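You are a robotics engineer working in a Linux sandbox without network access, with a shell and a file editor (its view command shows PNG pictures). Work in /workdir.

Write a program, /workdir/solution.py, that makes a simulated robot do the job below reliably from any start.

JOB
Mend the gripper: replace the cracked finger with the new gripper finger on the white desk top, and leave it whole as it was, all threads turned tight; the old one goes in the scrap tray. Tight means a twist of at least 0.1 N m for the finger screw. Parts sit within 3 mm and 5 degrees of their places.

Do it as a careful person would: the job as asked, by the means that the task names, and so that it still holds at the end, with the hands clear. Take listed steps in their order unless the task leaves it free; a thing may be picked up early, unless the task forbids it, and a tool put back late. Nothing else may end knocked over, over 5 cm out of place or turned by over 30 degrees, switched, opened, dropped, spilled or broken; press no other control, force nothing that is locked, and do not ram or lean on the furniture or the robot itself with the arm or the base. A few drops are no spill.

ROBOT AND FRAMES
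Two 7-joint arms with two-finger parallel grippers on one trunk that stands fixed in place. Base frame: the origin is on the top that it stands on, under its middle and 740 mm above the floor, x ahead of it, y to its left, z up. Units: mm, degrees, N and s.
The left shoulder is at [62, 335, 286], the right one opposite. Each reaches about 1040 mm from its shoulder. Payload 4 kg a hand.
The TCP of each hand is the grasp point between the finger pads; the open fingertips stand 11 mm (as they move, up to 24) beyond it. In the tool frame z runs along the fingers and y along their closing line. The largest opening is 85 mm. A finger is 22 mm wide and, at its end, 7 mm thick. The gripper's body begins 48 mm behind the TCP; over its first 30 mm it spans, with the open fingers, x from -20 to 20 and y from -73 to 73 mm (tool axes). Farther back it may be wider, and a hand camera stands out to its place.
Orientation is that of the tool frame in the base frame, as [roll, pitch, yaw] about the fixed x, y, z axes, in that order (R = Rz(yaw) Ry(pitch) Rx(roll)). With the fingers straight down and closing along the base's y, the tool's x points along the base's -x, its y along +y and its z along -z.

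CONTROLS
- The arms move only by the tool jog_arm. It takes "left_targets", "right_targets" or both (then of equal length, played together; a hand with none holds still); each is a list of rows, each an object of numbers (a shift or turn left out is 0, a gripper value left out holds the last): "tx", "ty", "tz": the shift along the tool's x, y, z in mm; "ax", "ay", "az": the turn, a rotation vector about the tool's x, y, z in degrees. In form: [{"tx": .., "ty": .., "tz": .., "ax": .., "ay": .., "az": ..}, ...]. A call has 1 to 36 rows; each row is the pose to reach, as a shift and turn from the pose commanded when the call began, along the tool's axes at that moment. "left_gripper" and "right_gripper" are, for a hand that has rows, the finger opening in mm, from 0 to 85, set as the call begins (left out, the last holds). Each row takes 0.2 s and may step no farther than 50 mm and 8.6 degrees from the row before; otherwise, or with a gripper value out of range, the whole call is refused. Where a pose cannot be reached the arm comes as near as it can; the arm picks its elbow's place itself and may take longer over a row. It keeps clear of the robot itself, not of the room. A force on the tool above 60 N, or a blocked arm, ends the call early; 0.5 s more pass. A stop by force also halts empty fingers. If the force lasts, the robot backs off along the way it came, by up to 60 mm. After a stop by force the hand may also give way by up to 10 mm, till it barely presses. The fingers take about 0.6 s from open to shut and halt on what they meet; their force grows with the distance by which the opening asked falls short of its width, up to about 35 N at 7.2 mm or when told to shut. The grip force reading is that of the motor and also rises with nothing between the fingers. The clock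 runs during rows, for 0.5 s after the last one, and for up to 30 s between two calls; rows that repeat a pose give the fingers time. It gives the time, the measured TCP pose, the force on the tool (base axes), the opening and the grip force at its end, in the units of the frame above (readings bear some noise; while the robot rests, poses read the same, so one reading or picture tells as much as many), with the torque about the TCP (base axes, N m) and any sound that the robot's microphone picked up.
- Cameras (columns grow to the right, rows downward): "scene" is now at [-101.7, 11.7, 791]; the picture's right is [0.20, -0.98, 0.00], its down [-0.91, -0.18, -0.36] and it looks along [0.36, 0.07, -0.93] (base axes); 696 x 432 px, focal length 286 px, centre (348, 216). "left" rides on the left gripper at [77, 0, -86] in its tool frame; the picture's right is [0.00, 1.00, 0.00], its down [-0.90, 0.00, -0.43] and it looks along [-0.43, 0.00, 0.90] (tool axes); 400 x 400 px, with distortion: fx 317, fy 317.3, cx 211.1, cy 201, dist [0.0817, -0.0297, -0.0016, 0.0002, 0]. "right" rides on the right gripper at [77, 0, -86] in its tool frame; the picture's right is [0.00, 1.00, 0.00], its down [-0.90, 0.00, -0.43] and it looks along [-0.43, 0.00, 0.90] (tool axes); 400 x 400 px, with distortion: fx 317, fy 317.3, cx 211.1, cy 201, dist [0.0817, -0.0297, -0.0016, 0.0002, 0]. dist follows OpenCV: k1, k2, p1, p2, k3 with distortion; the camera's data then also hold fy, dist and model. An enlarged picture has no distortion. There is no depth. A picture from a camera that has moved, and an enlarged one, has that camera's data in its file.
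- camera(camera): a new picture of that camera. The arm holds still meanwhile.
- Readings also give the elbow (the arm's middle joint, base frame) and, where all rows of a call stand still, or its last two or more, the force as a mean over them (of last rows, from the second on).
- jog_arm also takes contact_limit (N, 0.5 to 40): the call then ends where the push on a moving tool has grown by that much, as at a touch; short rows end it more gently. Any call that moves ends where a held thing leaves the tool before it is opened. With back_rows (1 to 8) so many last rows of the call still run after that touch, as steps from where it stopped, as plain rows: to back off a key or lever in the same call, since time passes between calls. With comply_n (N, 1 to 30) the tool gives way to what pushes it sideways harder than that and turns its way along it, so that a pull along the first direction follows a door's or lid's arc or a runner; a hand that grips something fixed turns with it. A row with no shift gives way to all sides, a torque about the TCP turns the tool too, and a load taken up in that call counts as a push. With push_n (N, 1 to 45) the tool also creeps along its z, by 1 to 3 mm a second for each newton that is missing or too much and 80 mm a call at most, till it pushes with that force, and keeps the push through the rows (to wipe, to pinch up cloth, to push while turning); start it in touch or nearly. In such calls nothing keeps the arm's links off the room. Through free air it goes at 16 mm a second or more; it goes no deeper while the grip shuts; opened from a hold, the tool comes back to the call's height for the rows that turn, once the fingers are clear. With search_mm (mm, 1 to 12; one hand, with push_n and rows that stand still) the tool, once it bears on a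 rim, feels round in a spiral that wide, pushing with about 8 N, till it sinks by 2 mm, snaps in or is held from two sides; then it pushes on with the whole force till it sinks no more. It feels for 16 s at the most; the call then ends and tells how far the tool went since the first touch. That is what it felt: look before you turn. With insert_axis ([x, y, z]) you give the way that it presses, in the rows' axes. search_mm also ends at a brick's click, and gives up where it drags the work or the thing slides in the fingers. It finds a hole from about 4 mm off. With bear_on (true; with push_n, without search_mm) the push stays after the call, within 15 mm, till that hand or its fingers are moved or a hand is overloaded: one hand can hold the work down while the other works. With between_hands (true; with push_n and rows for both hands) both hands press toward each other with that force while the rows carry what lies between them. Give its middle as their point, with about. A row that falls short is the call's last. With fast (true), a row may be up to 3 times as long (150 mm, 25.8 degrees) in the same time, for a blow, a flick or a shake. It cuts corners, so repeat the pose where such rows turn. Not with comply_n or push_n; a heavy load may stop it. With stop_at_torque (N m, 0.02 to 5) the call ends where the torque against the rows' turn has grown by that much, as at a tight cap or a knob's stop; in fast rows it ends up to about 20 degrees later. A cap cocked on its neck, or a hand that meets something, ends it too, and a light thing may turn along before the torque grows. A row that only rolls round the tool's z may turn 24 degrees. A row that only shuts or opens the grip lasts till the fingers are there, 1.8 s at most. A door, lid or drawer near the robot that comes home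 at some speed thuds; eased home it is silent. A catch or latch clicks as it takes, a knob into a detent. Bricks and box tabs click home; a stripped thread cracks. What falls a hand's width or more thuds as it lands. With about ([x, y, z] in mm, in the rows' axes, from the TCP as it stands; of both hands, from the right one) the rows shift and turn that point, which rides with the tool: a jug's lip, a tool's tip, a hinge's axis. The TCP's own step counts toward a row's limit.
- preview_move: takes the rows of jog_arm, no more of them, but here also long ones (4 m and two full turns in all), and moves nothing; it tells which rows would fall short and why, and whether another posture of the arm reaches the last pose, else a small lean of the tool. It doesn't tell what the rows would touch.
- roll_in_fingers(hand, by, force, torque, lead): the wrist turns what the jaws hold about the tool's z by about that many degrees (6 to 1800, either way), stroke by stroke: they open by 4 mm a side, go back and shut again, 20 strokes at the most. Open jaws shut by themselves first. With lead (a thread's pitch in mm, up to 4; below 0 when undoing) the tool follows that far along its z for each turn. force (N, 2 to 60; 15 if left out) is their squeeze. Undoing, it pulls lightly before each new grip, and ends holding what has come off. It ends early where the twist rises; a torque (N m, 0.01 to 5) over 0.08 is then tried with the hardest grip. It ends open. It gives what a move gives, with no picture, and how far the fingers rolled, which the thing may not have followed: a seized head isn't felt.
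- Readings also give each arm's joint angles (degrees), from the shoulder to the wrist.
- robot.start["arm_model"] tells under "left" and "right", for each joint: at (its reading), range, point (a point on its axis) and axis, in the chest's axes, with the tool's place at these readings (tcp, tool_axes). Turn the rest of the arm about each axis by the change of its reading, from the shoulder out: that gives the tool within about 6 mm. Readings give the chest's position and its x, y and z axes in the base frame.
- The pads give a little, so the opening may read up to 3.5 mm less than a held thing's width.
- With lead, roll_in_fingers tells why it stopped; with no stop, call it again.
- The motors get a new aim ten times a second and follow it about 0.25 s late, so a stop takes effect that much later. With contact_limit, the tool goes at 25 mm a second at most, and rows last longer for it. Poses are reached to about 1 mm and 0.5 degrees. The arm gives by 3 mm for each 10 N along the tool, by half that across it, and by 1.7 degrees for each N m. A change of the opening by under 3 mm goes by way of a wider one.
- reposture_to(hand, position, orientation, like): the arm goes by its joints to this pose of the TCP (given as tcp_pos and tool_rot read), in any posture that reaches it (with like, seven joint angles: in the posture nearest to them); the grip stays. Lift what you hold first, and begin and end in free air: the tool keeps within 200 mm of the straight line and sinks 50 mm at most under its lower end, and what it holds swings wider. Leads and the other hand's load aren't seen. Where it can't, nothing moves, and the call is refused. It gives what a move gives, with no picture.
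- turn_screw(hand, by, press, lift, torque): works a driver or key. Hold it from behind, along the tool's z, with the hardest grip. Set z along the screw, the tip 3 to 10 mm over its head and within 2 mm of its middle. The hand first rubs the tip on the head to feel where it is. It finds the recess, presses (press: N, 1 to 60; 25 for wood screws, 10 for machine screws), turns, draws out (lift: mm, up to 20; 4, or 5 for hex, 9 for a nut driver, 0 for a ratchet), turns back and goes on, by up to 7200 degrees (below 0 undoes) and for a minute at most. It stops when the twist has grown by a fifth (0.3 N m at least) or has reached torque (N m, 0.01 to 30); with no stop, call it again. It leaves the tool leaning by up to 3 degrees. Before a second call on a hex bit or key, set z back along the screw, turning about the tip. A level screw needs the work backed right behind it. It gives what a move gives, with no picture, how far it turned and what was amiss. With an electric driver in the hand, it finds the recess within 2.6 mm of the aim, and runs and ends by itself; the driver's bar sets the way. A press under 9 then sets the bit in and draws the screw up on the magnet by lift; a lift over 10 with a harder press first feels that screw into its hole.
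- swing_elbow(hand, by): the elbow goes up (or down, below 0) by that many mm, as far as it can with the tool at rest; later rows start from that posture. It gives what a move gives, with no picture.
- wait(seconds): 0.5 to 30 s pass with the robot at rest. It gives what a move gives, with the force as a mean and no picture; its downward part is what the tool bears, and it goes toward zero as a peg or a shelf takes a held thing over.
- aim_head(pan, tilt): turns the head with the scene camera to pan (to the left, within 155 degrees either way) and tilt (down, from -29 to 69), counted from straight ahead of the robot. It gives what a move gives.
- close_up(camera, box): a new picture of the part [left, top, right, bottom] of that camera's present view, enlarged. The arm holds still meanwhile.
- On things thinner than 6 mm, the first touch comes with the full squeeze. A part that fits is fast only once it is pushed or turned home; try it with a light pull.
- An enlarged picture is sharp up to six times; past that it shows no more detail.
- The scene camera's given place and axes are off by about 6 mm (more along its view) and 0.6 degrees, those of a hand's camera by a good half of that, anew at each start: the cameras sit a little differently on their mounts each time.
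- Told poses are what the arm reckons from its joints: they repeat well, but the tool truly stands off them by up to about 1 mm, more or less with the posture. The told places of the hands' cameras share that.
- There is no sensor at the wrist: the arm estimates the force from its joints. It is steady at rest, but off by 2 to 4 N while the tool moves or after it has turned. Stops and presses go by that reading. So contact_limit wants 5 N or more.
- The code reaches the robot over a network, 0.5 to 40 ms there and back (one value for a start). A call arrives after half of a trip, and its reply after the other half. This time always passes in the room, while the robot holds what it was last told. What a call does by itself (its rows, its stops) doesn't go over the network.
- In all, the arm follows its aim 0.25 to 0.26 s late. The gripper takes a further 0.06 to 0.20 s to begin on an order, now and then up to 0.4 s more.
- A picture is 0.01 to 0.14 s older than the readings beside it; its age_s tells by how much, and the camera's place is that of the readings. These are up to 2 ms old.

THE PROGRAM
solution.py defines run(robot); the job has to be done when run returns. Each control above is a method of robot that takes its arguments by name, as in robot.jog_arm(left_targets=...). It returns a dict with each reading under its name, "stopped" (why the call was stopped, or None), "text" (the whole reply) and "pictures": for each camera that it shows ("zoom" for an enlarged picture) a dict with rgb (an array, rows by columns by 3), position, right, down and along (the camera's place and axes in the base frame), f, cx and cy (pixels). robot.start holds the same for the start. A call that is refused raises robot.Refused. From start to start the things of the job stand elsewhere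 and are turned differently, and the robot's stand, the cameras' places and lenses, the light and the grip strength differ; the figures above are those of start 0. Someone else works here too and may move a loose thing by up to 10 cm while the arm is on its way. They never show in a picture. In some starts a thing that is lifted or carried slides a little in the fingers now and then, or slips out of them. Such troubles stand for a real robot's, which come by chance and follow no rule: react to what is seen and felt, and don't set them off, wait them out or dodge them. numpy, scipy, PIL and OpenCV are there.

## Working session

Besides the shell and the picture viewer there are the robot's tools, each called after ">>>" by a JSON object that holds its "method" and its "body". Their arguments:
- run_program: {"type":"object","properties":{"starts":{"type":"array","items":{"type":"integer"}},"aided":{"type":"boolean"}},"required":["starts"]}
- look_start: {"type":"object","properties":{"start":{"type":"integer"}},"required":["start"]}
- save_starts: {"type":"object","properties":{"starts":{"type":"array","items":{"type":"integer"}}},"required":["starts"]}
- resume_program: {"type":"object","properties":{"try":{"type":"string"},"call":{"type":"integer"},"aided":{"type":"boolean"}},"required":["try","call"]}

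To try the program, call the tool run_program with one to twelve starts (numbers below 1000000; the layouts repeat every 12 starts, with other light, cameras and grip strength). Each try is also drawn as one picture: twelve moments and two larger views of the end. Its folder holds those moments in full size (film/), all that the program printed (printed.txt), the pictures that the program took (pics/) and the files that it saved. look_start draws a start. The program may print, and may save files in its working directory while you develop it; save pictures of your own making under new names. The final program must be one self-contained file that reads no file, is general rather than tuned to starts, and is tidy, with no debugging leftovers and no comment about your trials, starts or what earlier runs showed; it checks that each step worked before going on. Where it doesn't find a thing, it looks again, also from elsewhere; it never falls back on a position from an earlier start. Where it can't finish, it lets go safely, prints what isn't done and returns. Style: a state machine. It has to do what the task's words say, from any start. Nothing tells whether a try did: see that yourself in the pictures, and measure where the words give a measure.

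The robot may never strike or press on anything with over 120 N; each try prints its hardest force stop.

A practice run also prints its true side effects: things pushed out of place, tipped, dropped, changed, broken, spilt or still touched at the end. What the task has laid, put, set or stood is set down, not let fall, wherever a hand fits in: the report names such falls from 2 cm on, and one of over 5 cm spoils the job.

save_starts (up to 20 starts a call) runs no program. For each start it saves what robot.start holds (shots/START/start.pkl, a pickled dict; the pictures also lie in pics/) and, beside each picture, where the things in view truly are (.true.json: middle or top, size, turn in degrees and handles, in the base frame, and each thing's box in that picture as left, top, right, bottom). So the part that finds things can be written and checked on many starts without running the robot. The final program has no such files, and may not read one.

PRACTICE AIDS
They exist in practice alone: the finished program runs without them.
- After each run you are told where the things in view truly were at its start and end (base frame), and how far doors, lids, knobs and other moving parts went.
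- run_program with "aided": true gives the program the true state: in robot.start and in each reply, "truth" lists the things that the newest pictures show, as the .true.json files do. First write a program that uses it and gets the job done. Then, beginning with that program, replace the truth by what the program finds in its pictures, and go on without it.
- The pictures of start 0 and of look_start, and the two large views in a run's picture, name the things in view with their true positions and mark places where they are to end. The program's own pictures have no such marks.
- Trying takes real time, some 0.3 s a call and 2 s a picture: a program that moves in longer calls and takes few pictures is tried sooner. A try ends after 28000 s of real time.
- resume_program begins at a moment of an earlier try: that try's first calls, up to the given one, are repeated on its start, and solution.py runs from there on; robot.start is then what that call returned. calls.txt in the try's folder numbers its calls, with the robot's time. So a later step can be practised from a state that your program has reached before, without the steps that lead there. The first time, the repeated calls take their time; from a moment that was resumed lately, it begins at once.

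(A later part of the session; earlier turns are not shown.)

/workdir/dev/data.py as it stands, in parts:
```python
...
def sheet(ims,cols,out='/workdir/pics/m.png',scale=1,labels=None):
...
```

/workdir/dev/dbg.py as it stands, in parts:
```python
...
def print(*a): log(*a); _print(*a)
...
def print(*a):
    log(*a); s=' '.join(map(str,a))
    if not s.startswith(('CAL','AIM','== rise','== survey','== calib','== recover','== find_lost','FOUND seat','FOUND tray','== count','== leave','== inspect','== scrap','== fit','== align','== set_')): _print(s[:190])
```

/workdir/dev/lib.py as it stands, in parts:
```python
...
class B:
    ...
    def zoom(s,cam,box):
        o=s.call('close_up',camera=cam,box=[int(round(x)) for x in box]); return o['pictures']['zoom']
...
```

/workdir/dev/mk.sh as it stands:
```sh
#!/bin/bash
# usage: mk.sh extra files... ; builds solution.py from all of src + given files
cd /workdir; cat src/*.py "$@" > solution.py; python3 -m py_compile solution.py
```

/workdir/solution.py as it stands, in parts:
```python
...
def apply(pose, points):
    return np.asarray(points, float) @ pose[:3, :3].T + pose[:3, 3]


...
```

>>> {"method": "run_program", "body": {"starts": [136,137,138,139,140,141,142,143,144,145]}}

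```text
start 136: the program ran to its end; ended at 1060 s after 552 calls; force stops 0; side effects: none; picture: runs/066_start136/film.png
truly, at the start (base frame, mm): gripper finger middle [113.0, 12.0, 35.0], turned -32.0 degrees; gripper finger middle [190.0, -71.0, 109.0], turned 90.0 degrees; cracked finger middle [190.0, -169.0, 109.0], turned -90.0 degrees; scrap tray top [238.0, 148.0, 4.0], turned -106.0 degrees; leaflet middle [470.0, -38.0, 133.0], turned -80.0 degrees; cross screwdriver middle [261.0, -330.0, 15.0], turned -7.0 degrees; safety goggles middle [530.0, -560.0, 37.0], turned -105.0 degrees; scrap tray middle [238.0, 148.0, 14.0], turned -106.0 degrees
truly, at the end (base frame, mm): gripper finger middle [190.0, -169.0, 109.0], turned -90.0 degrees; gripper finger middle [190.0, -71.0, 109.0], turned 90.0 degrees; cracked finger middle [240.0, 149.0, 39.0], turned -60.0 degrees; scrap tray top [238.0, 148.0, 4.0], turned -106.0 degrees
The gripper is mended.

start 137: the program ran to its end; ended at 1047 s after 539 calls; force stops 0; side effects: none; picture: runs/066_start137/film.png
truly, at the start (base frame, mm): gripper finger middle [79.0, 186.0, 35.0], turned -1.0 degrees; gripper finger middle [190.0, 29.0, 109.0], turned 90.0 degrees; cracked finger middle [190.0, -69.0, 109.0], turned -90.0 degrees; scrap tray top [242.0, 201.0, 4.0], turned -80.0 degrees; leaflet middle [479.0, -56.0, 133.0], turned -83.0 degrees; cross screwdriver middle [239.0, -158.0, 15.0], turned 26.0 degrees; scrap tray middle [242.0, 201.0, 14.0], turned -80.0 degrees; screw holder middle [69.0, -147.0, 7.0], turned -59.0 degrees; tape measure middle [760.0, 440.0, 33.0], turned 115.0 degrees
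truly, at the end (base frame, mm): gripper finger middle [190.0, -69.0, 109.0], turned -90.0 degrees; gripper finger middle [190.0, 29.0, 109.0], turned 90.0 degrees; finger screw middle [190.0, -67.0, 77.0], turned -180.0 degrees; finger screw middle [190.0, -89.0, 77.0], turned 62.0 degrees; cracked finger middle [243.0, 201.0, 39.0], turned -30.0 degrees; scrap tray top [242.0, 201.0, 4.0], turned -80.0 degrees; leaflet middle [479.0, -56.0, 133.0], turned -83.0 degrees; safety goggles middle [530.0, -460.0, 37.0], turned -105.0 degrees
The gripper is mended.

start 138: the program ran to its end; ended at 1102 s after 598 calls; force stops 0; side effects: none; picture: runs/066_start138/film.png
truly, at the start (base frame, mm): gripper finger middle [126.0, 57.0, 35.0], turned -124.0 degrees; gripper finger middle [190.0, -71.0, 109.0], turned 90.0 degrees; cracked finger middle [190.0, -169.0, 109.0], turned -90.0 degrees; scrap tray top [253.0, 94.0, 4.0], turned 113.0 degrees; leaflet middle [499.0, -184.0, 133.0], turned -101.0 degrees; cross screwdriver middle [226.0, -271.0, 15.0], turned -25.0 degrees; leaflet middle [841.0, -120.0, 133.0], turned 90.0 degrees; scrap tray middle [253.0, 94.0, 14.0], turned 113.0 degrees; tape measure middle [760.0, 340.0, 33.0], turned 115.0 degrees
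truly, at the end (base frame, mm): gripper finger middle [190.0, -169.0, 109.0], turned -90.0 degrees; gripper finger middle [190.0, -71.0, 109.0], turned 90.0 degrees; cracked finger middle [253.0, 94.0, 39.0], turned -29.0 degrees; scrap tray top [253.0, 94.0, 4.0], turned 113.0 degrees
pick_driver: the screwdriver has slipped out of the fingers
undo_screws: the screwdriver does not find the recess
undo_screws: the screwdriver has left the recess
The gripper is mended.

start 139: the program ran to its end; ended at 1093 s after 533 calls; force stops 0; side effects: none; picture: runs/066_start139/film.png
truly, at the start (base frame, mm): gripper finger middle [83.0, 78.0, 35.0], turned -1.0 degrees; gripper finger middle [140.0, -21.0, 109.0], turned 90.0 degrees; cracked finger middle [140.0, -119.0, 109.0], turned -90.0 degrees; scrap tray top [208.0, 186.0, 4.0], turned -101.0 degrees; leaflet middle [442.0, -60.0, 133.0], turned -80.0 degrees; scrap tray middle [208.0, 186.0, 14.0], turned -101.0 degrees
truly, at the end (base frame, mm): gripper finger middle [140.0, -119.0, 109.0], turned -90.0 degrees; gripper finger middle [140.0, -21.0, 109.0], turned 90.0 degrees; finger screw middle [140.0, -23.0, 77.0], turned -90.0 degrees; finger screw middle [140.0, -117.0, 77.0], turned -81.0 degrees; finger screw middle [140.0, -139.0, 77.0], turned 107.0 degrees; cracked finger middle [208.0, 187.0, 39.0], turned -30.0 degrees; scrap tray top [208.0, 186.0, 4.0], turned -101.0 degrees
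The gripper is mended.

start 140: the program ran to its end; ended at 995 s after 512 calls; force stops 0; side effects: none; picture: runs/066_start140/film.png
truly, at the start (base frame, mm): gripper finger middle [530.0, -202.0, 35.0], turned 33.0 degrees; gripper finger middle [410.0, 71.0, 109.0], turned -90.0 degrees; finger screw middle [410.0, 73.0, 77.0], turned 90.0 degrees; finger screw middle [410.0, 51.0, 77.0], turned 90.0 degrees; finger screw middle [410.0, 167.0, 77.0], turned 90.0 degrees; finger screw middle [410.0, 189.0, 77.0], turned 90.0 degrees; cracked finger middle [410.0, 169.0, 109.0], turned 90.0 degrees; scrap tray top [370.0, -132.0, 4.0], turned 91.0 degrees; scrap tray middle [370.0, -132.0, 14.0], turned 91.0 degrees; cross screwdriver middle [408.0, 358.0, 15.0], turned -173.0 degrees; leaflet middle [189.0, 39.0, 133.0], turned 87.0 degrees; screw holder middle [564.0, 54.0, 7.0], turned 64.0 degrees
truly, at the end (base frame, mm): gripper finger middle [410.0, 169.0, 109.0], turned 90.0 degrees; gripper finger middle [410.0, 71.0, 109.0], turned -90.0 degrees; finger screw middle [410.0, 73.0, 77.0], turned 90.0 degrees; finger screw middle [410.0, 51.0, 77.0], turned 90.0 degrees; finger screw middle [410.0, 167.0, 77.0], turned -31.0 degrees; finger screw middle [410.0, 189.0, 77.0], turned -42.0 degrees; cracked finger middle [370.0, -133.0, 39.0], turned 30.0 degrees; scrap tray top [370.0, -132.0, 4.0], turned 91.0 degrees; safety goggles middle [70.0, 560.0, 37.0], turned 75.0 degrees
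The gripper is mended.

start 141: the program ran to its end; ended at 969 s after 499 calls; force stops 0; side effects: none; picture: runs/066_start141/film.png
truly, at the start (base frame, mm): gripper finger middle [98.0, 194.0, 35.0], turned 15.0 degrees; gripper finger middle [190.0, 29.0, 109.0], turned 90.0 degrees; cracked finger middle [190.0, -69.0, 109.0], turned -90.0 degrees; scrap tray top [243.0, 173.0, 4.0], turned -105.0 degrees; leaflet middle [460.0, -114.0, 133.0], turned -98.0 degrees; scrap tray middle [243.0, 173.0, 14.0], turned -105.0 degrees; cross screwdriver middle [210.0, -186.0, 15.0], turned -13.0 degrees
truly, at the end (base frame, mm): gripper finger middle [190.0, -69.0, 109.0], turned -90.0 degrees; gripper finger middle [190.0, 29.0, 109.0], turned 90.0 degrees; finger screw middle [190.0, -67.0, 77.0], turned 86.0 degrees; finger screw middle [190.0, -89.0, 77.0], turned -178.0 degrees; cracked finger middle [247.0, 171.0, 39.0], turned -29.0 degrees; scrap tray top [243.0, 173.0, 4.0], turned -105.0 degrees; leaflet middle [460.0, -114.0, 133.0], turned -98.0 degrees; safety goggles middle [530.0, -460.0, 37.0], turned -105.0 degrees
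The gripper is mended.

start 142: the program ran to its end; ended at 1078 s after 509 calls; force stops 0; side effects: none; picture: runs/066_start142/film.png
truly, at the start (base frame, mm): gripper finger middle [193.0, -88.0, 35.0], turned 64.0 degrees; gripper finger middle [110.0, -29.0, 109.0], turned -90.0 degrees; cracked finger middle [110.0, 69.0, 109.0], turned 90.0 degrees; scrap tray top [41.0, -184.0, 4.0], turned -178.0 degrees; screw holder middle [266.0, -21.0, 7.0], turned 93.0 degrees; cross screwdriver middle [233.0, 220.0, 15.0], turned -148.0 degrees
truly, at the end (base frame, mm): gripper finger middle [110.0, 69.0, 109.0], turned 90.0 degrees; gripper finger middle [110.0, -29.0, 109.0], turned -90.0 degrees; finger screw middle [110.0, -27.0, 77.0], turned 90.0 degrees; finger screw middle [110.0, -49.0, 77.0], turned 90.0 degrees; cracked finger middle [39.0, -185.0, 39.0], turned 179.0 degrees; scrap tray top [41.0, -184.0, 4.0], turned -178.0 degrees; cross screwdriver middle [237.0, 222.0, 15.0], turned -149.0 degrees
The gripper is mended.

start 143: the program ran to its end; ended at 974 s after 510 calls; force stops 0; side effects: gr driver on the floor; picture: runs/066_start143/film.png
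truly, at the start (base frame, mm): gripper finger middle [222.0, -95.0, 35.0], turned -131.0 degrees; gripper finger middle [110.0, -29.0, 109.0], turned -90.0 degrees; cracked finger middle [110.0, 69.0, 109.0], turned 90.0 degrees; scrap tray top [53.0, -170.0, 4.0], turned 95.0 degrees; screw holder middle [244.0, 67.0, 7.0], turned 103.0 degrees; cross screwdriver middle [226.0, 225.0, 15.0], turned 161.0 degrees
truly, at the end (base frame, mm): gripper finger middle [222.0, -95.0, 35.0], turned -131.0 degrees; gripper finger middle [110.0, -29.0, 109.0], turned -90.0 degrees; finger screw middle [110.0, -27.0, 77.0], turned 90.0 degrees; finger screw middle [110.0, -49.0, 77.0], turned 90.0 degrees; cracked finger middle [110.0, 69.0, 109.0], turned 90.0 degrees; scrap tray top [53.0, -170.0, 4.0], turned 95.0 degrees
pick_driver: the screwdriver has slipped out of the fingers
take_old_finger: the screwdriver has slipped out of the fingers
find_lost: the screwdriver is nowhere to be seen
find_lost: the screwdriver is nowhere to be seen
find_lost: the screwdriver is nowhere to be seen
find_lost: the screwdriver is nowhere to be seen
find_lost: the screwdriver is nowhere to be seen
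find_lost: the screwdriver is nowhere to be seen
Not done: put the cracked finger in the scrap tray; fit the new finger; align the new finger; put both screws in the new finger; tighten both screws; check that both screws are tight; check the work; put the screwdriver back.

start 144: the program ran to its end; ended at 1315 s after 680 calls; force stops 0; side effects: none; picture: runs/066_start144/film.png
truly, at the start (base frame, mm): gripper finger middle [174.0, -121.0, 35.0], turned 86.0 degrees; gripper finger middle [110.0, -29.0, 109.0], turned -90.0 degrees; cracked finger middle [110.0, 69.0, 109.0], turned 90.0 degrees; scrap tray top [45.0, -176.0, 4.0], turned 39.0 degrees; screw holder middle [247.0, 50.0, 7.0], turned 54.0 degrees
truly, at the end (base frame, mm): gripper finger middle [110.0, 69.0, 109.0], turned 90.0 degrees; gripper finger middle [110.0, -29.0, 109.0], turned -90.0 degrees; finger screw middle [110.0, -27.0, 77.0], turned 90.0 degrees; finger screw middle [110.0, -49.0, 77.0], turned 90.0 degrees; cracked finger middle [54.0, -179.0, 39.0], turned 179.0 degrees; scrap tray top [44.0, -176.0, 4.0], turned 39.0 degrees
undo_screws: the screwdriver has left the recess
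undo_screws: the screwdriver has shifted in the jaws
align_new_finger: the new finger does not come to lie over the threads
The gripper is mended.

start 145: the program ran to its end; ended at 1082 s after 521 calls; force stops 0; side effects: none; picture: runs/066_start145/film.png
truly, at the start (base frame, mm): gripper finger middle [44.0, 112.0, 35.0], turned -66.0 degrees; gripper finger middle [190.0, 29.0, 109.0], turned 90.0 degrees; cracked finger middle [190.0, -69.0, 109.0], turned -90.0 degrees; scrap tray top [213.0, 232.0, 4.0], turned -92.0 degrees; leaflet middle [464.0, -40.0, 133.0], turned -83.0 degrees; scrap tray middle [213.0, 232.0, 14.0], turned -92.0 degrees; cross screwdriver middle [209.0, -229.0, 15.0], turned -33.0 degrees; tape measure middle [760.0, 440.0, 33.0], turned 115.0 degrees; screw holder middle [91.0, -64.0, 7.0], turned -70.0 degrees
truly, at the end (base frame, mm): gripper finger middle [190.0, -69.0, 109.0], turned -90.0 degrees; gripper finger middle [190.0, 29.0, 109.0], turned 90.0 degrees; finger screw middle [190.0, -67.0, 77.0], turned 57.0 degrees; finger screw middle [190.0, -89.0, 77.0], turned -92.0 degrees; cracked finger middle [213.0, 233.0, 39.0], turned -30.0 degrees; scrap tray top [213.0, 232.0, 4.0], turned -92.0 degrees; leaflet middle [464.0, -40.0, 133.0], turned -83.0 degrees; safety goggles middle [530.0, -460.0, 37.0], turned -105.0 degrees
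The gripper is mended.
```

```bash
cd /workdir; ls runs/066_start136/film; python3 - <<'EOF'
import glob,json,cv2,numpy as np
exec(open('/workdir/dev/data.py').read())
ims=[];labs=[]
for s in (136,137,138,139,140,141,142,144,145):
    fs=sorted(glob.glob(f'runs/066_start{s}/pics/*zoom.png'))
    print(s,len(fs),[f.split('/')[-1][:3] for f in fs[-16:]])
EOF
tail -60 runs/066_start136/calls.txt | grep -v jog_arm | tr '\n' ';'
```

```text
00_0s.png
01_61s.png
02_85s.png
03_130s.png
04_191s.png
05_271s.png
06_337s.png
07_467s.png
08_644s.png
09_842s.png
10_936s.png
11_1060s.png
136 61 ['401', '402', '410', '443', '510', '549', '551', '552', '560', '570', '597', '600', '601', '602', '603', '604']
137 58 ['386', '387', '395', '431', '498', '538', '540', '541', '549', '559', '587', '589', '590', '591', '592', '593']
138 74 ['447', '448', '457', '489', '556', '595', '597', '598', '606', '616', '644', '647', '648', '649', '650', '651']
139 58 ['378', '379', '387', '420', '491', '533', '535', '536', '544', '554', '581', '583', '584', '585', '586', '587']
140 56 ['361', '362', '370', '400', '468', '509', '511', '512', '521', '531', '560', '562', '563', '564', '565', '566']
141 55 ['351', '352', '361', '397', '464', '500', '502', '503', '511', '521', '547', '549', '550', '551', '552', '553']
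142 55 ['354', '355', '363', '399', '467', '505', '507', '508', '517', '527', '556', '558', '559', '560', '561', '562']
144 81 ['539', '572', '638', '677', '679', '681', '683', '684', '692', '702', '731', '733', '734', '735', '736', '737']
145 58 ['370', '379', '415', '482', '518', '520', '522', '523', '531', '541', '569', '571', '572', '573', '574', '575']
495 985.2 s reposture_to;497 985.9 s close_up;499 986.7 s close_up;500 986.7 s close_up;508 993.8 s close_up;518 1006.6 s close_up;526 1020.0 s reposture_to;527 1023.4 s reposture_to;529 1027.8 s reposture_to;535 1039.1 s reposture_to;536 1041.9 s reposture_to;537 1044.5 s reposture_to;544 1051.9 s close_up;545 1053.2 s reposture_to;546 1057.3 s reposture_to;547 1057.4 s close_up;548 1057.4 s close_up;549 1057.4 s close_up;550 1057.5 s close_up;551 1057.5 s close_up;552 1059.7 s reposture_to;
```

View /workdir/runs/066_start136/film.png

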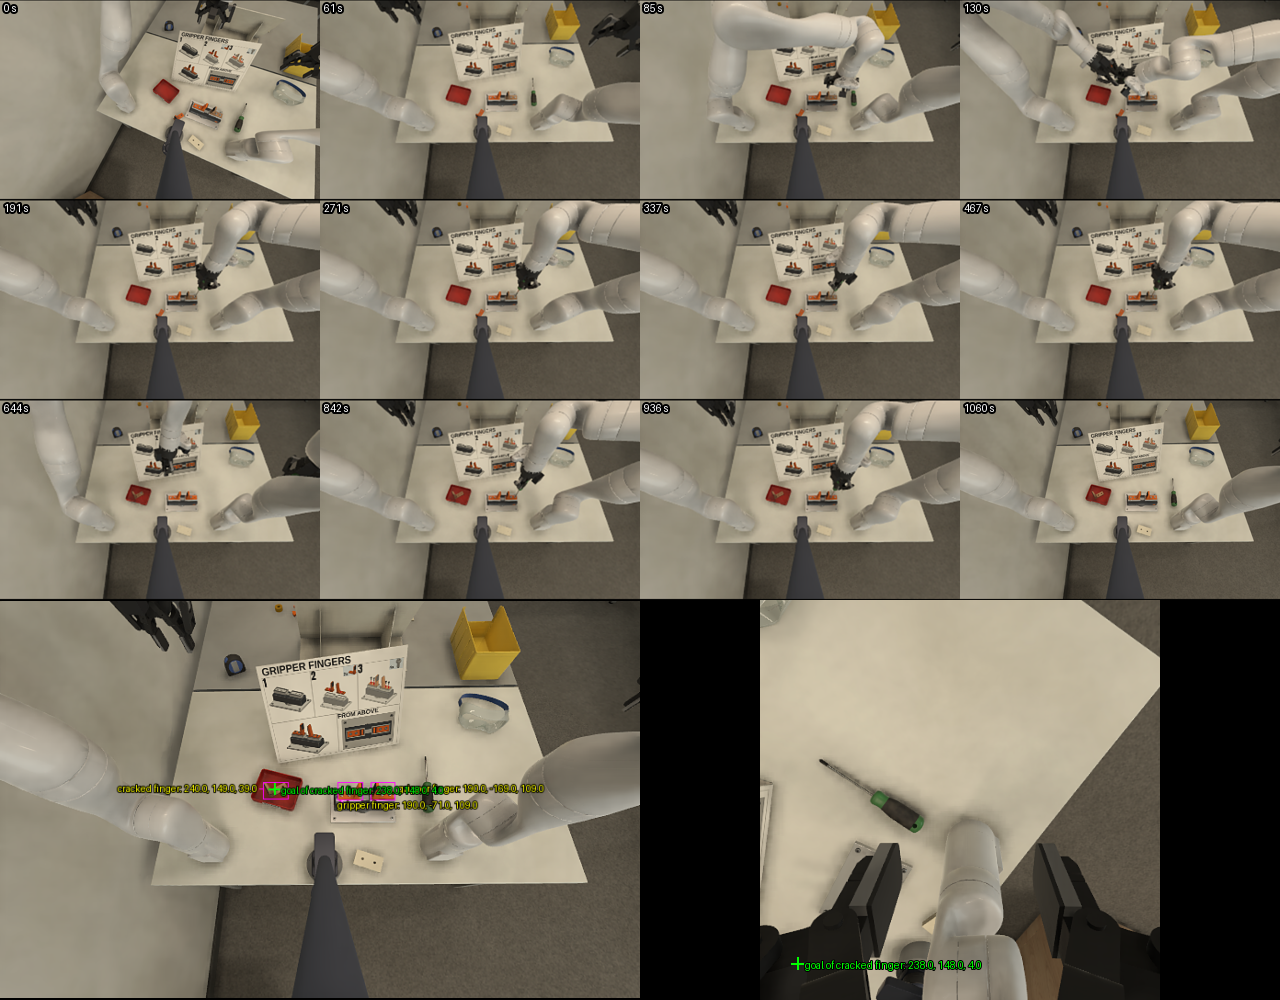

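View /workdir/runs/066_start143/film.png

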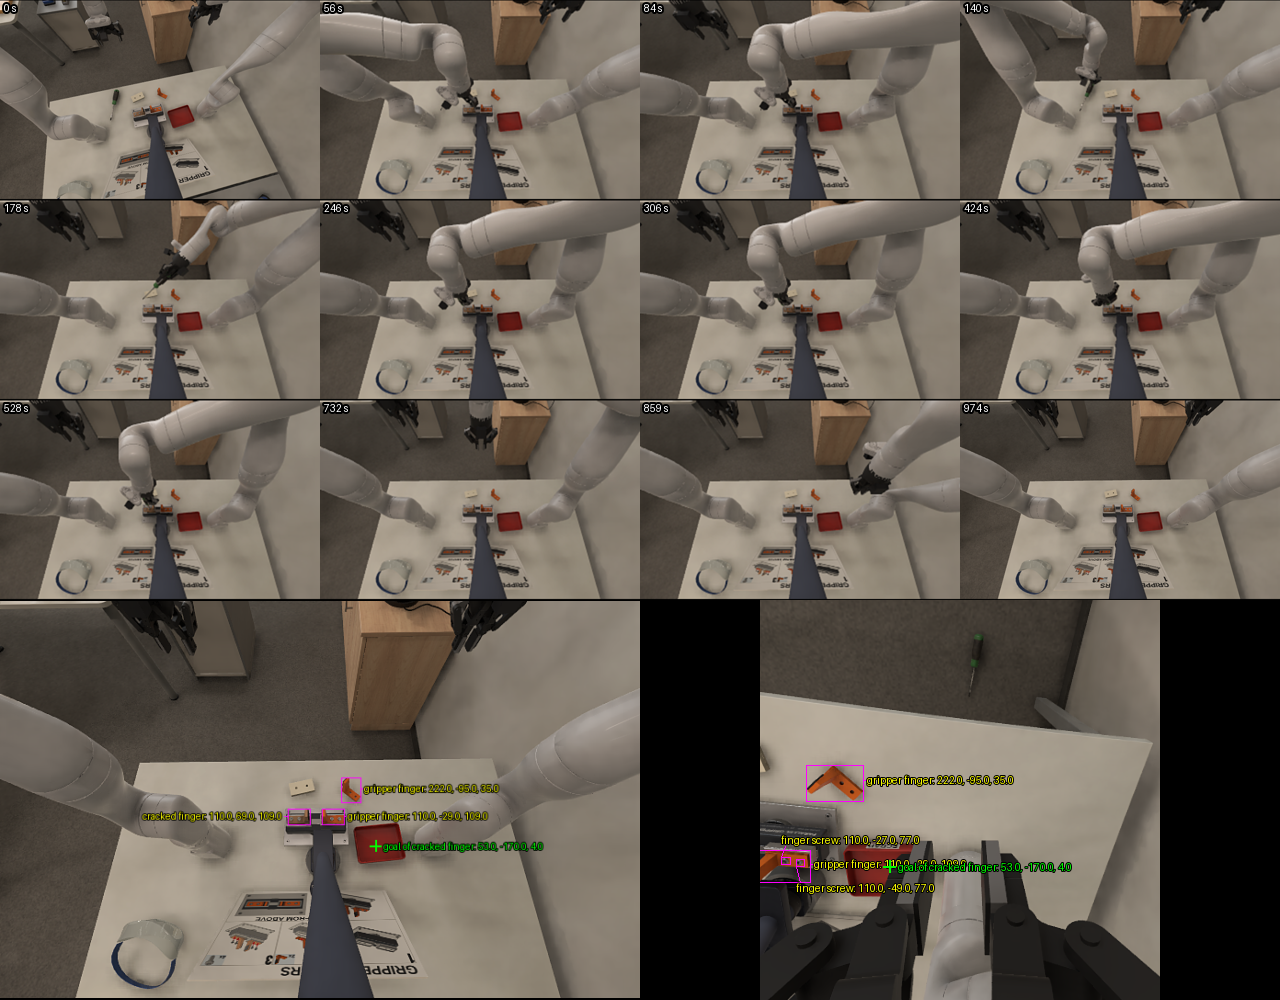

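```bash
cd /workdir; python3 - <<'EOF'
import glob,json,cv2,numpy as np
exec(open('/workdir/dev/data.py').read())
ims=[];labs=[]
for s in (136,137,138,139,140,141,142,144,145):
    fs=sorted(glob.glob(f'runs/066_start{s}/pics/*zoom.png'))
    for f in fs[-8:-6]:
        im=cv2.imread(f)[...,::-1]; ims.append(cv2.resize(im,(240,240),interpolation=cv2.INTER_AREA)); labs.append(f'{s} {f.split("/")[-1][:3]}')
sheet(ims,6,labels=labs)
EOF
for s in 136 138 142 144; do echo "== $s"; tail -75 runs/066_start$s/calls.txt | head -50| awk '{printf "%s:%s:%s ", $1,$2,substr($4,1,3)}'; echo; done
```

```text
== 136
478:950.2:jog 479:953.5:jog 480:954.4:jog 481:957.3:jog 482:960.6:jog 483:961.5:jog 484:964.5:jog 485:967.8:jog 486:968.7:jog 487:971.7:jog 488:975.0:jog 489:975.9:jog 490:977.9:jog 491:979.6:jog 492:980.5:jog 493:982.1:jog 494:982.9:jog 495:985.2:rep 496:985.9:jog 497:985.9:clo 498:986.7:jog 499:986.7:clo 500:986.7:clo 501:987.6:jog 502:988.6:jog 503:991.0:jog 504:991.7:jog 505:992.4:jog 506:993.1:jog 507:993.8:jog 508:993.8:clo 509:996.3:jog 510:997.2:jog 511:999.2:jog 512:1001.3:jog 513:1002.2:jog 514:1004.4:jog 515:1005.1:jog 516:1005.8:jog 517:1006.6:jog 518:1006.6:clo 519:1009.2:jog 520:1010.1:jog 521:1012.0:jog 522:1014.1:jog 523:1015.0:jog 524:1017.1:jog 525:1017.8:jog 526:1020.0:rep 527:1023.4:rep 
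== 138
524:991.5:jog 525:994.8:jog 526:995.8:jog 527:998.7:jog 528:1002.0:jog 529:1003.0:jog 530:1005.9:jog 531:1009.3:jog 532:1010.2:jog 533:1013.1:jog 534:1016.5:jog 535:1017.4:jog 536:1019.0:jog 537:1020.7:jog 538:1021.6:jog 539:1023.5:jog 540:1024.2:jog 541:1026.4:rep 542:1027.1:jog 543:1027.2:clo 544:1027.9:jog 545:1028.0:clo 546:1028.0:clo 547:1029.0:jog 548:1029.9:jog 549:1032.3:jog 550:1033.0:jog 551:1033.8:jog 552:1034.5:jog 553:1035.2:jog 554:1035.3:clo 555:1037.8:jog 556:1038.8:jog 557:1040.9:jog 558:1043.2:jog 559:1044.2:jog 560:1046.6:jog 561:1047.3:jog 562:1048.0:jog 563:1049.0:jog 564:1049.0:clo 565:1051.5:jog 566:1052.5:jog 567:1054.5:jog 568:1056.6:jog 569:1057.6:jog 570:1059.7:jog 571:1060.5:jog 572:1062.8:rep 573:1064.8:rep 
== 142
435:952.7:jog 436:956.0:jog 437:957.0:jog 438:959.9:jog 439:963.2:jog 440:964.2:jog 441:968.3:jog 442:971.6:jog 443:972.6:jog 444:976.7:jog 445:980.0:jog 446:981.0:jog 447:983.5:jog 448:985.9:jog 449:986.8:jog 450:989.3:jog 451:990.0:jog 452:992.1:rep 453:993.3:jog 454:993.3:clo 455:995.0:jog 456:995.0:clo 457:995.1:clo 458:996.2:jog 459:997.1:jog 460:999.9:jog 461:1000.6:jog 462:1001.4:jog 463:1002.1:jog 464:1002.8:jog 465:1002.8:clo 466:1005.4:jog 467:1006.3:jog 468:1008.2:jog 469:1010.5:jog 470:1011.4:jog 471:1013.4:jog 472:1014.2:jog 473:1014.9:jog 474:1015.6:jog 475:1015.6:clo 476:1018.3:jog 477:1019.2:jog 478:1021.9:jog 479:1024.6:jog 480:1025.5:jog 481:1028.3:jog 482:1029.1:jog 483:1031.0:rep 484:1033.5:rep 
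== 144
606:1197.4:jog 607:1198.4:jog 608:1201.3:jog 609:1204.6:jog 610:1205.6:jog 611:1208.5:jog 612:1211.9:jog 613:1212.8:jog 614:1215.5:jog 615:1217.9:jog 616:1218.8:jog 617:1221.2:jog 618:1222.0:jog 619:1223.7:rep 620:1224.9:jog 621:1224.9:clo 622:1226.6:jog 623:1226.7:clo 624:1228.4:jog 625:1228.4:clo 626:1229.5:jog 627:1229.6:clo 628:1229.6:clo 629:1230.8:jog 630:1231.7:jog 631:1234.3:jog 632:1235.1:jog 633:1235.8:jog 634:1236.5:jog 635:1237.3:jog 636:1237.3:clo 637:1239.9:jog 638:1241.0:jog 639:1243.7:jog 640:1246.7:jog 641:1247.6:jog 642:1250.5:jog 643:1251.2:jog 644:1252.0:jog 645:1253.5:jog 646:1253.5:clo 647:1256.1:jog 648:1257.0:jog 649:1259.8:jog 650:1262.7:jog 651:1263.7:jog 652:1266.6:jog 653:1267.4:jog 654:1269.3:rep 655:1271.8:rep 
```

View /workdir/pics/m.png

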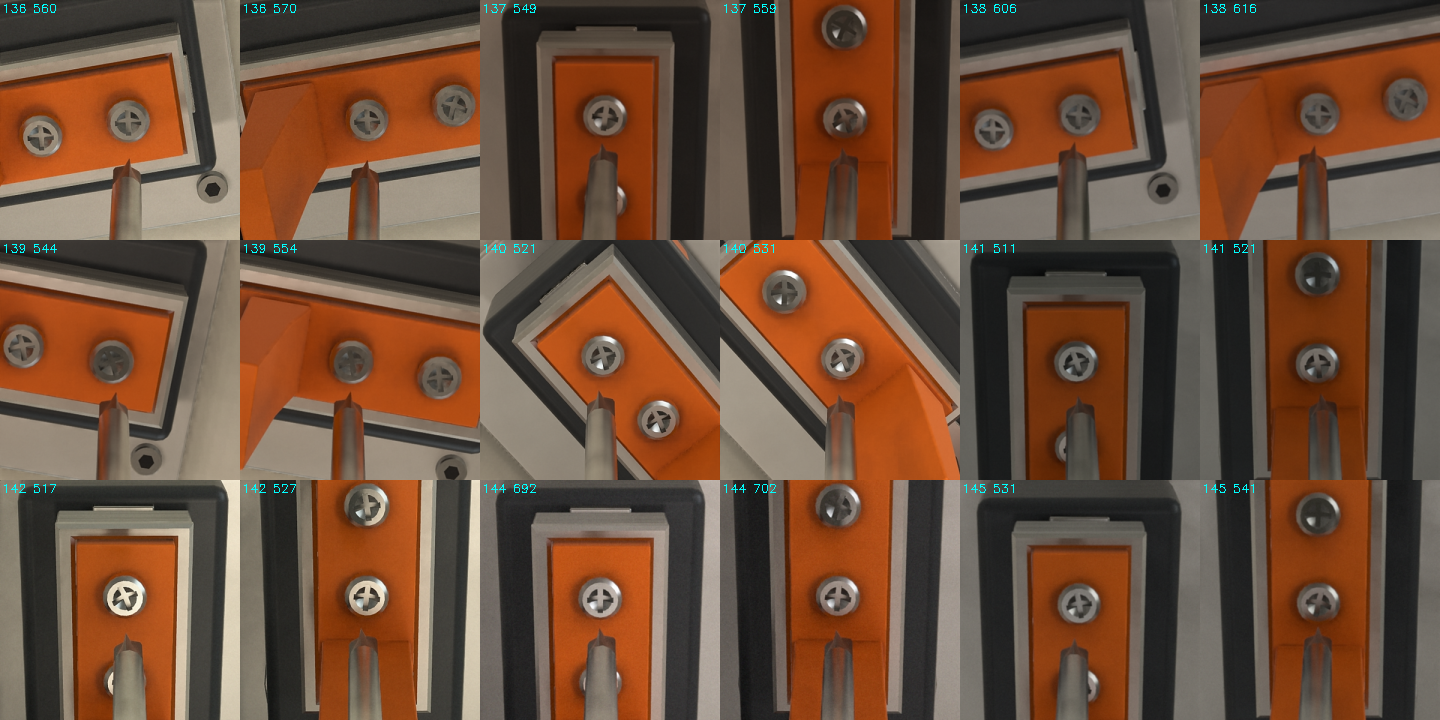

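```bash
cd /workdir; cat > dev/twist.py <<'EOF'
import numpy as np
def run(robot):
    s=robot.start
    h='left' if 25<s['left_opening']<36 else 'right'
    def screws(tag):
        r=robot.camera(camera=h)
        T=r.get('truth')
        T=T if isinstance(T,list) else list(T.values())[0] if isinstance(T,dict) else T
        print(tag,[{k:v for k,v in t.items() if k in('middle','turn','turned','turn_deg')} or t for t in T if 'screw' in str(t.get('name')) and 'driver' not in str(t.get('name')) and 'holder' not in str(t.get('name'))])
    def jog(rows,**k): return robot.jog_arm(**{h+'_targets':rows},**k)
    screws('before')
    from scipy.spatial.transform import Rotation as R
    down=R.from_euler('xyz',s[h+'_tool_rot'],degrees=True).inv().apply((0,0,-1))
    def along(d): return dict(zip(('tx','ty','tz'),map(float,down*d)))
    z0=s[h+'_tcp_pos'][2]
    r=jog([along(d) for d in (12,24,28,32.6)])
    print('sank',round(z0-r[h+'_tcp_pos'][2],1))
    out=[]
    for i in range(9):
        r=jog([dict(az=2.5)]); t=-r[h+'_wrist_torque'][2]; out.append(round(t,2))
        if t>0.4: break
    print('twist per 2.5 deg',out)
    jog([dict(az=-4)]); jog([along(-d) for d in (10,32)])
    screws('after')
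EOF
cp dev/twist.py solution.py
```

```text
(no output)
```

>>> {"method": "resume_program", "body": {"try": "066_start136", "call": 525, "aided": true}}

```text
start 136: the program ran to its end; ended at 1028 s after 14 calls; force stops 0; side effects: gr driver is still touched; picture: runs/067_start136/film.png
truly, at the start (base frame, mm): gripper finger middle [113.0, 12.0, 35.0], turned -32.0 degrees; gripper finger middle [190.0, -71.0, 109.0], turned 90.0 degrees; cracked finger middle [190.0, -169.0, 109.0], turned -90.0 degrees; scrap tray top [238.0, 148.0, 4.0], turned -106.0 degrees; leaflet middle [470.0, -38.0, 133.0], turned -80.0 degrees; cross screwdriver middle [261.0, -330.0, 15.0], turned -7.0 degrees; safety goggles middle [530.0, -560.0, 37.0], turned -105.0 degrees; scrap tray middle [238.0, 148.0, 14.0], turned -106.0 degrees
truly, at the end (base frame, mm): gripper finger middle [190.0, -169.0, 109.0], turned -90.0 degrees; gripper finger middle [190.0, -71.0, 109.0], turned 90.0 degrees; finger screw middle [190.0, -73.0, 77.0], turned -90.0 degrees; finger screw middle [190.0, -51.0, 77.0], turned -90.0 degrees; finger screw middle [190.0, -167.0, 77.0], turned -128.0 degrees; finger screw middle [190.0, -189.0, 77.0], turned -115.0 degrees; cracked finger middle [240.0, 149.0, 39.0], turned -60.0 degrees; scrap tray top [238.0, 148.0, 4.0], turned -106.0 degrees; cross screwdriver middle [188.0, -168.0, 215.0], turned -140.0 degrees; screw holder middle [13.0, -127.0, 7.0], turned -108.0 degrees; leaflet middle [470.0, -38.0, 133.0], turned -80.0 degrees; scrap tray middle [238.0, 148.0, 14.0], turned -106.0 degrees
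before [{'name': 'finger screw', 'centre': [190.0, -73.0, 77.0], 'size': [11.0, 11.0, 17.0], 'yaw': -90.0, 'tilt': 0, 'foot_top_z': [69.0, 86.0]}, {'name': 'finger screw', 'centre': [190.0, -51.0, 77.0], 'size': [11.0, 11.0, 17.0], 'yaw': -90.0, 'tilt': 0, 'foot_top_z': [69.0, 86.0]}, {'name': 'finger screw', 'centre': [190.0, -167.0, 77.0], 'size': [11.0, 11.0, 17.0], 'yaw': -115.0, 'tilt': 0, 'foot_top_z': [69.0, 86.0]}, {'name': 'finger screw', 'centre': [190.0, -189.0, 77.0], 'size': [11.0, 11.0, 17.0], 'yaw': -115.0, 'tilt': 0, 'foot_top_z': [69.0, 86.0]}]
sank 29.8
twist per 2.5 deg [0.05, -0.07, -0.04, -0.62, -0.79, -0.64, -0.79, -0.85, -0.85]
after [{'name': 'finger screw', 'centre': [190.0, -73.0, 77.0], 'size': [11.0, 11.0, 17.0], 'yaw': -90.0, 'tilt': 0, 'foot_top_z': [69.0, 86.0]}, {'name': 'finger screw', 'centre': [190.0, -51.0, 77.0], 'size': [11.0, 11.0, 17.0], 'yaw': -90.0, 'tilt': 0, 'foot_top_z': [69.0, 86.0]}, {'name': 'finger screw', 'centre': [190.0, -167.0, 77.0], 'size': [11.0, 11.0, 17.0], 'yaw': -128.0, 'tilt': 0, 'foot_top_z': [69.0, 86.0]}, {'name': 'finger screw', 'centre': [190.0, -189.0, 77.0], 'size': [11.0, 11.0, 17.0], 'yaw': -115.0, 'tilt': 0, 'foot_top_z': [69.0, 86.0]}]
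```

```bash
cd /workdir; dev/mk.sh; cmp solution.py runs/066_start136/solution.py && cmp solution.py dev/clean_066.py && echo identical; python3 -m py_compile solution.py && echo compiles; grep -n "print(\|open(\|imwrite\|pickle\|truth\|^import\|^from" solution.py; grep -n -i "trial\|debug\|todo\|earlier run\|start [0-9]" solution.py
```

```text
identical
compiles
11:import contextlib
12:import functools
13:import itertools
14:from collections import Counter, namedtuple
16:import cv2
17:import numpy as np
18:from scipy import ndimage
19:from scipy.optimize import least_squares, minimize
20:from scipy.sparse.csgraph import dijkstra
21:from scipy.spatial.transform import Rotation
1939:        print(f"Not done: {'; '.join(left)}." if left else "The gripper is mended.")
1995:        print(f"{self.state}: {trouble}")
```

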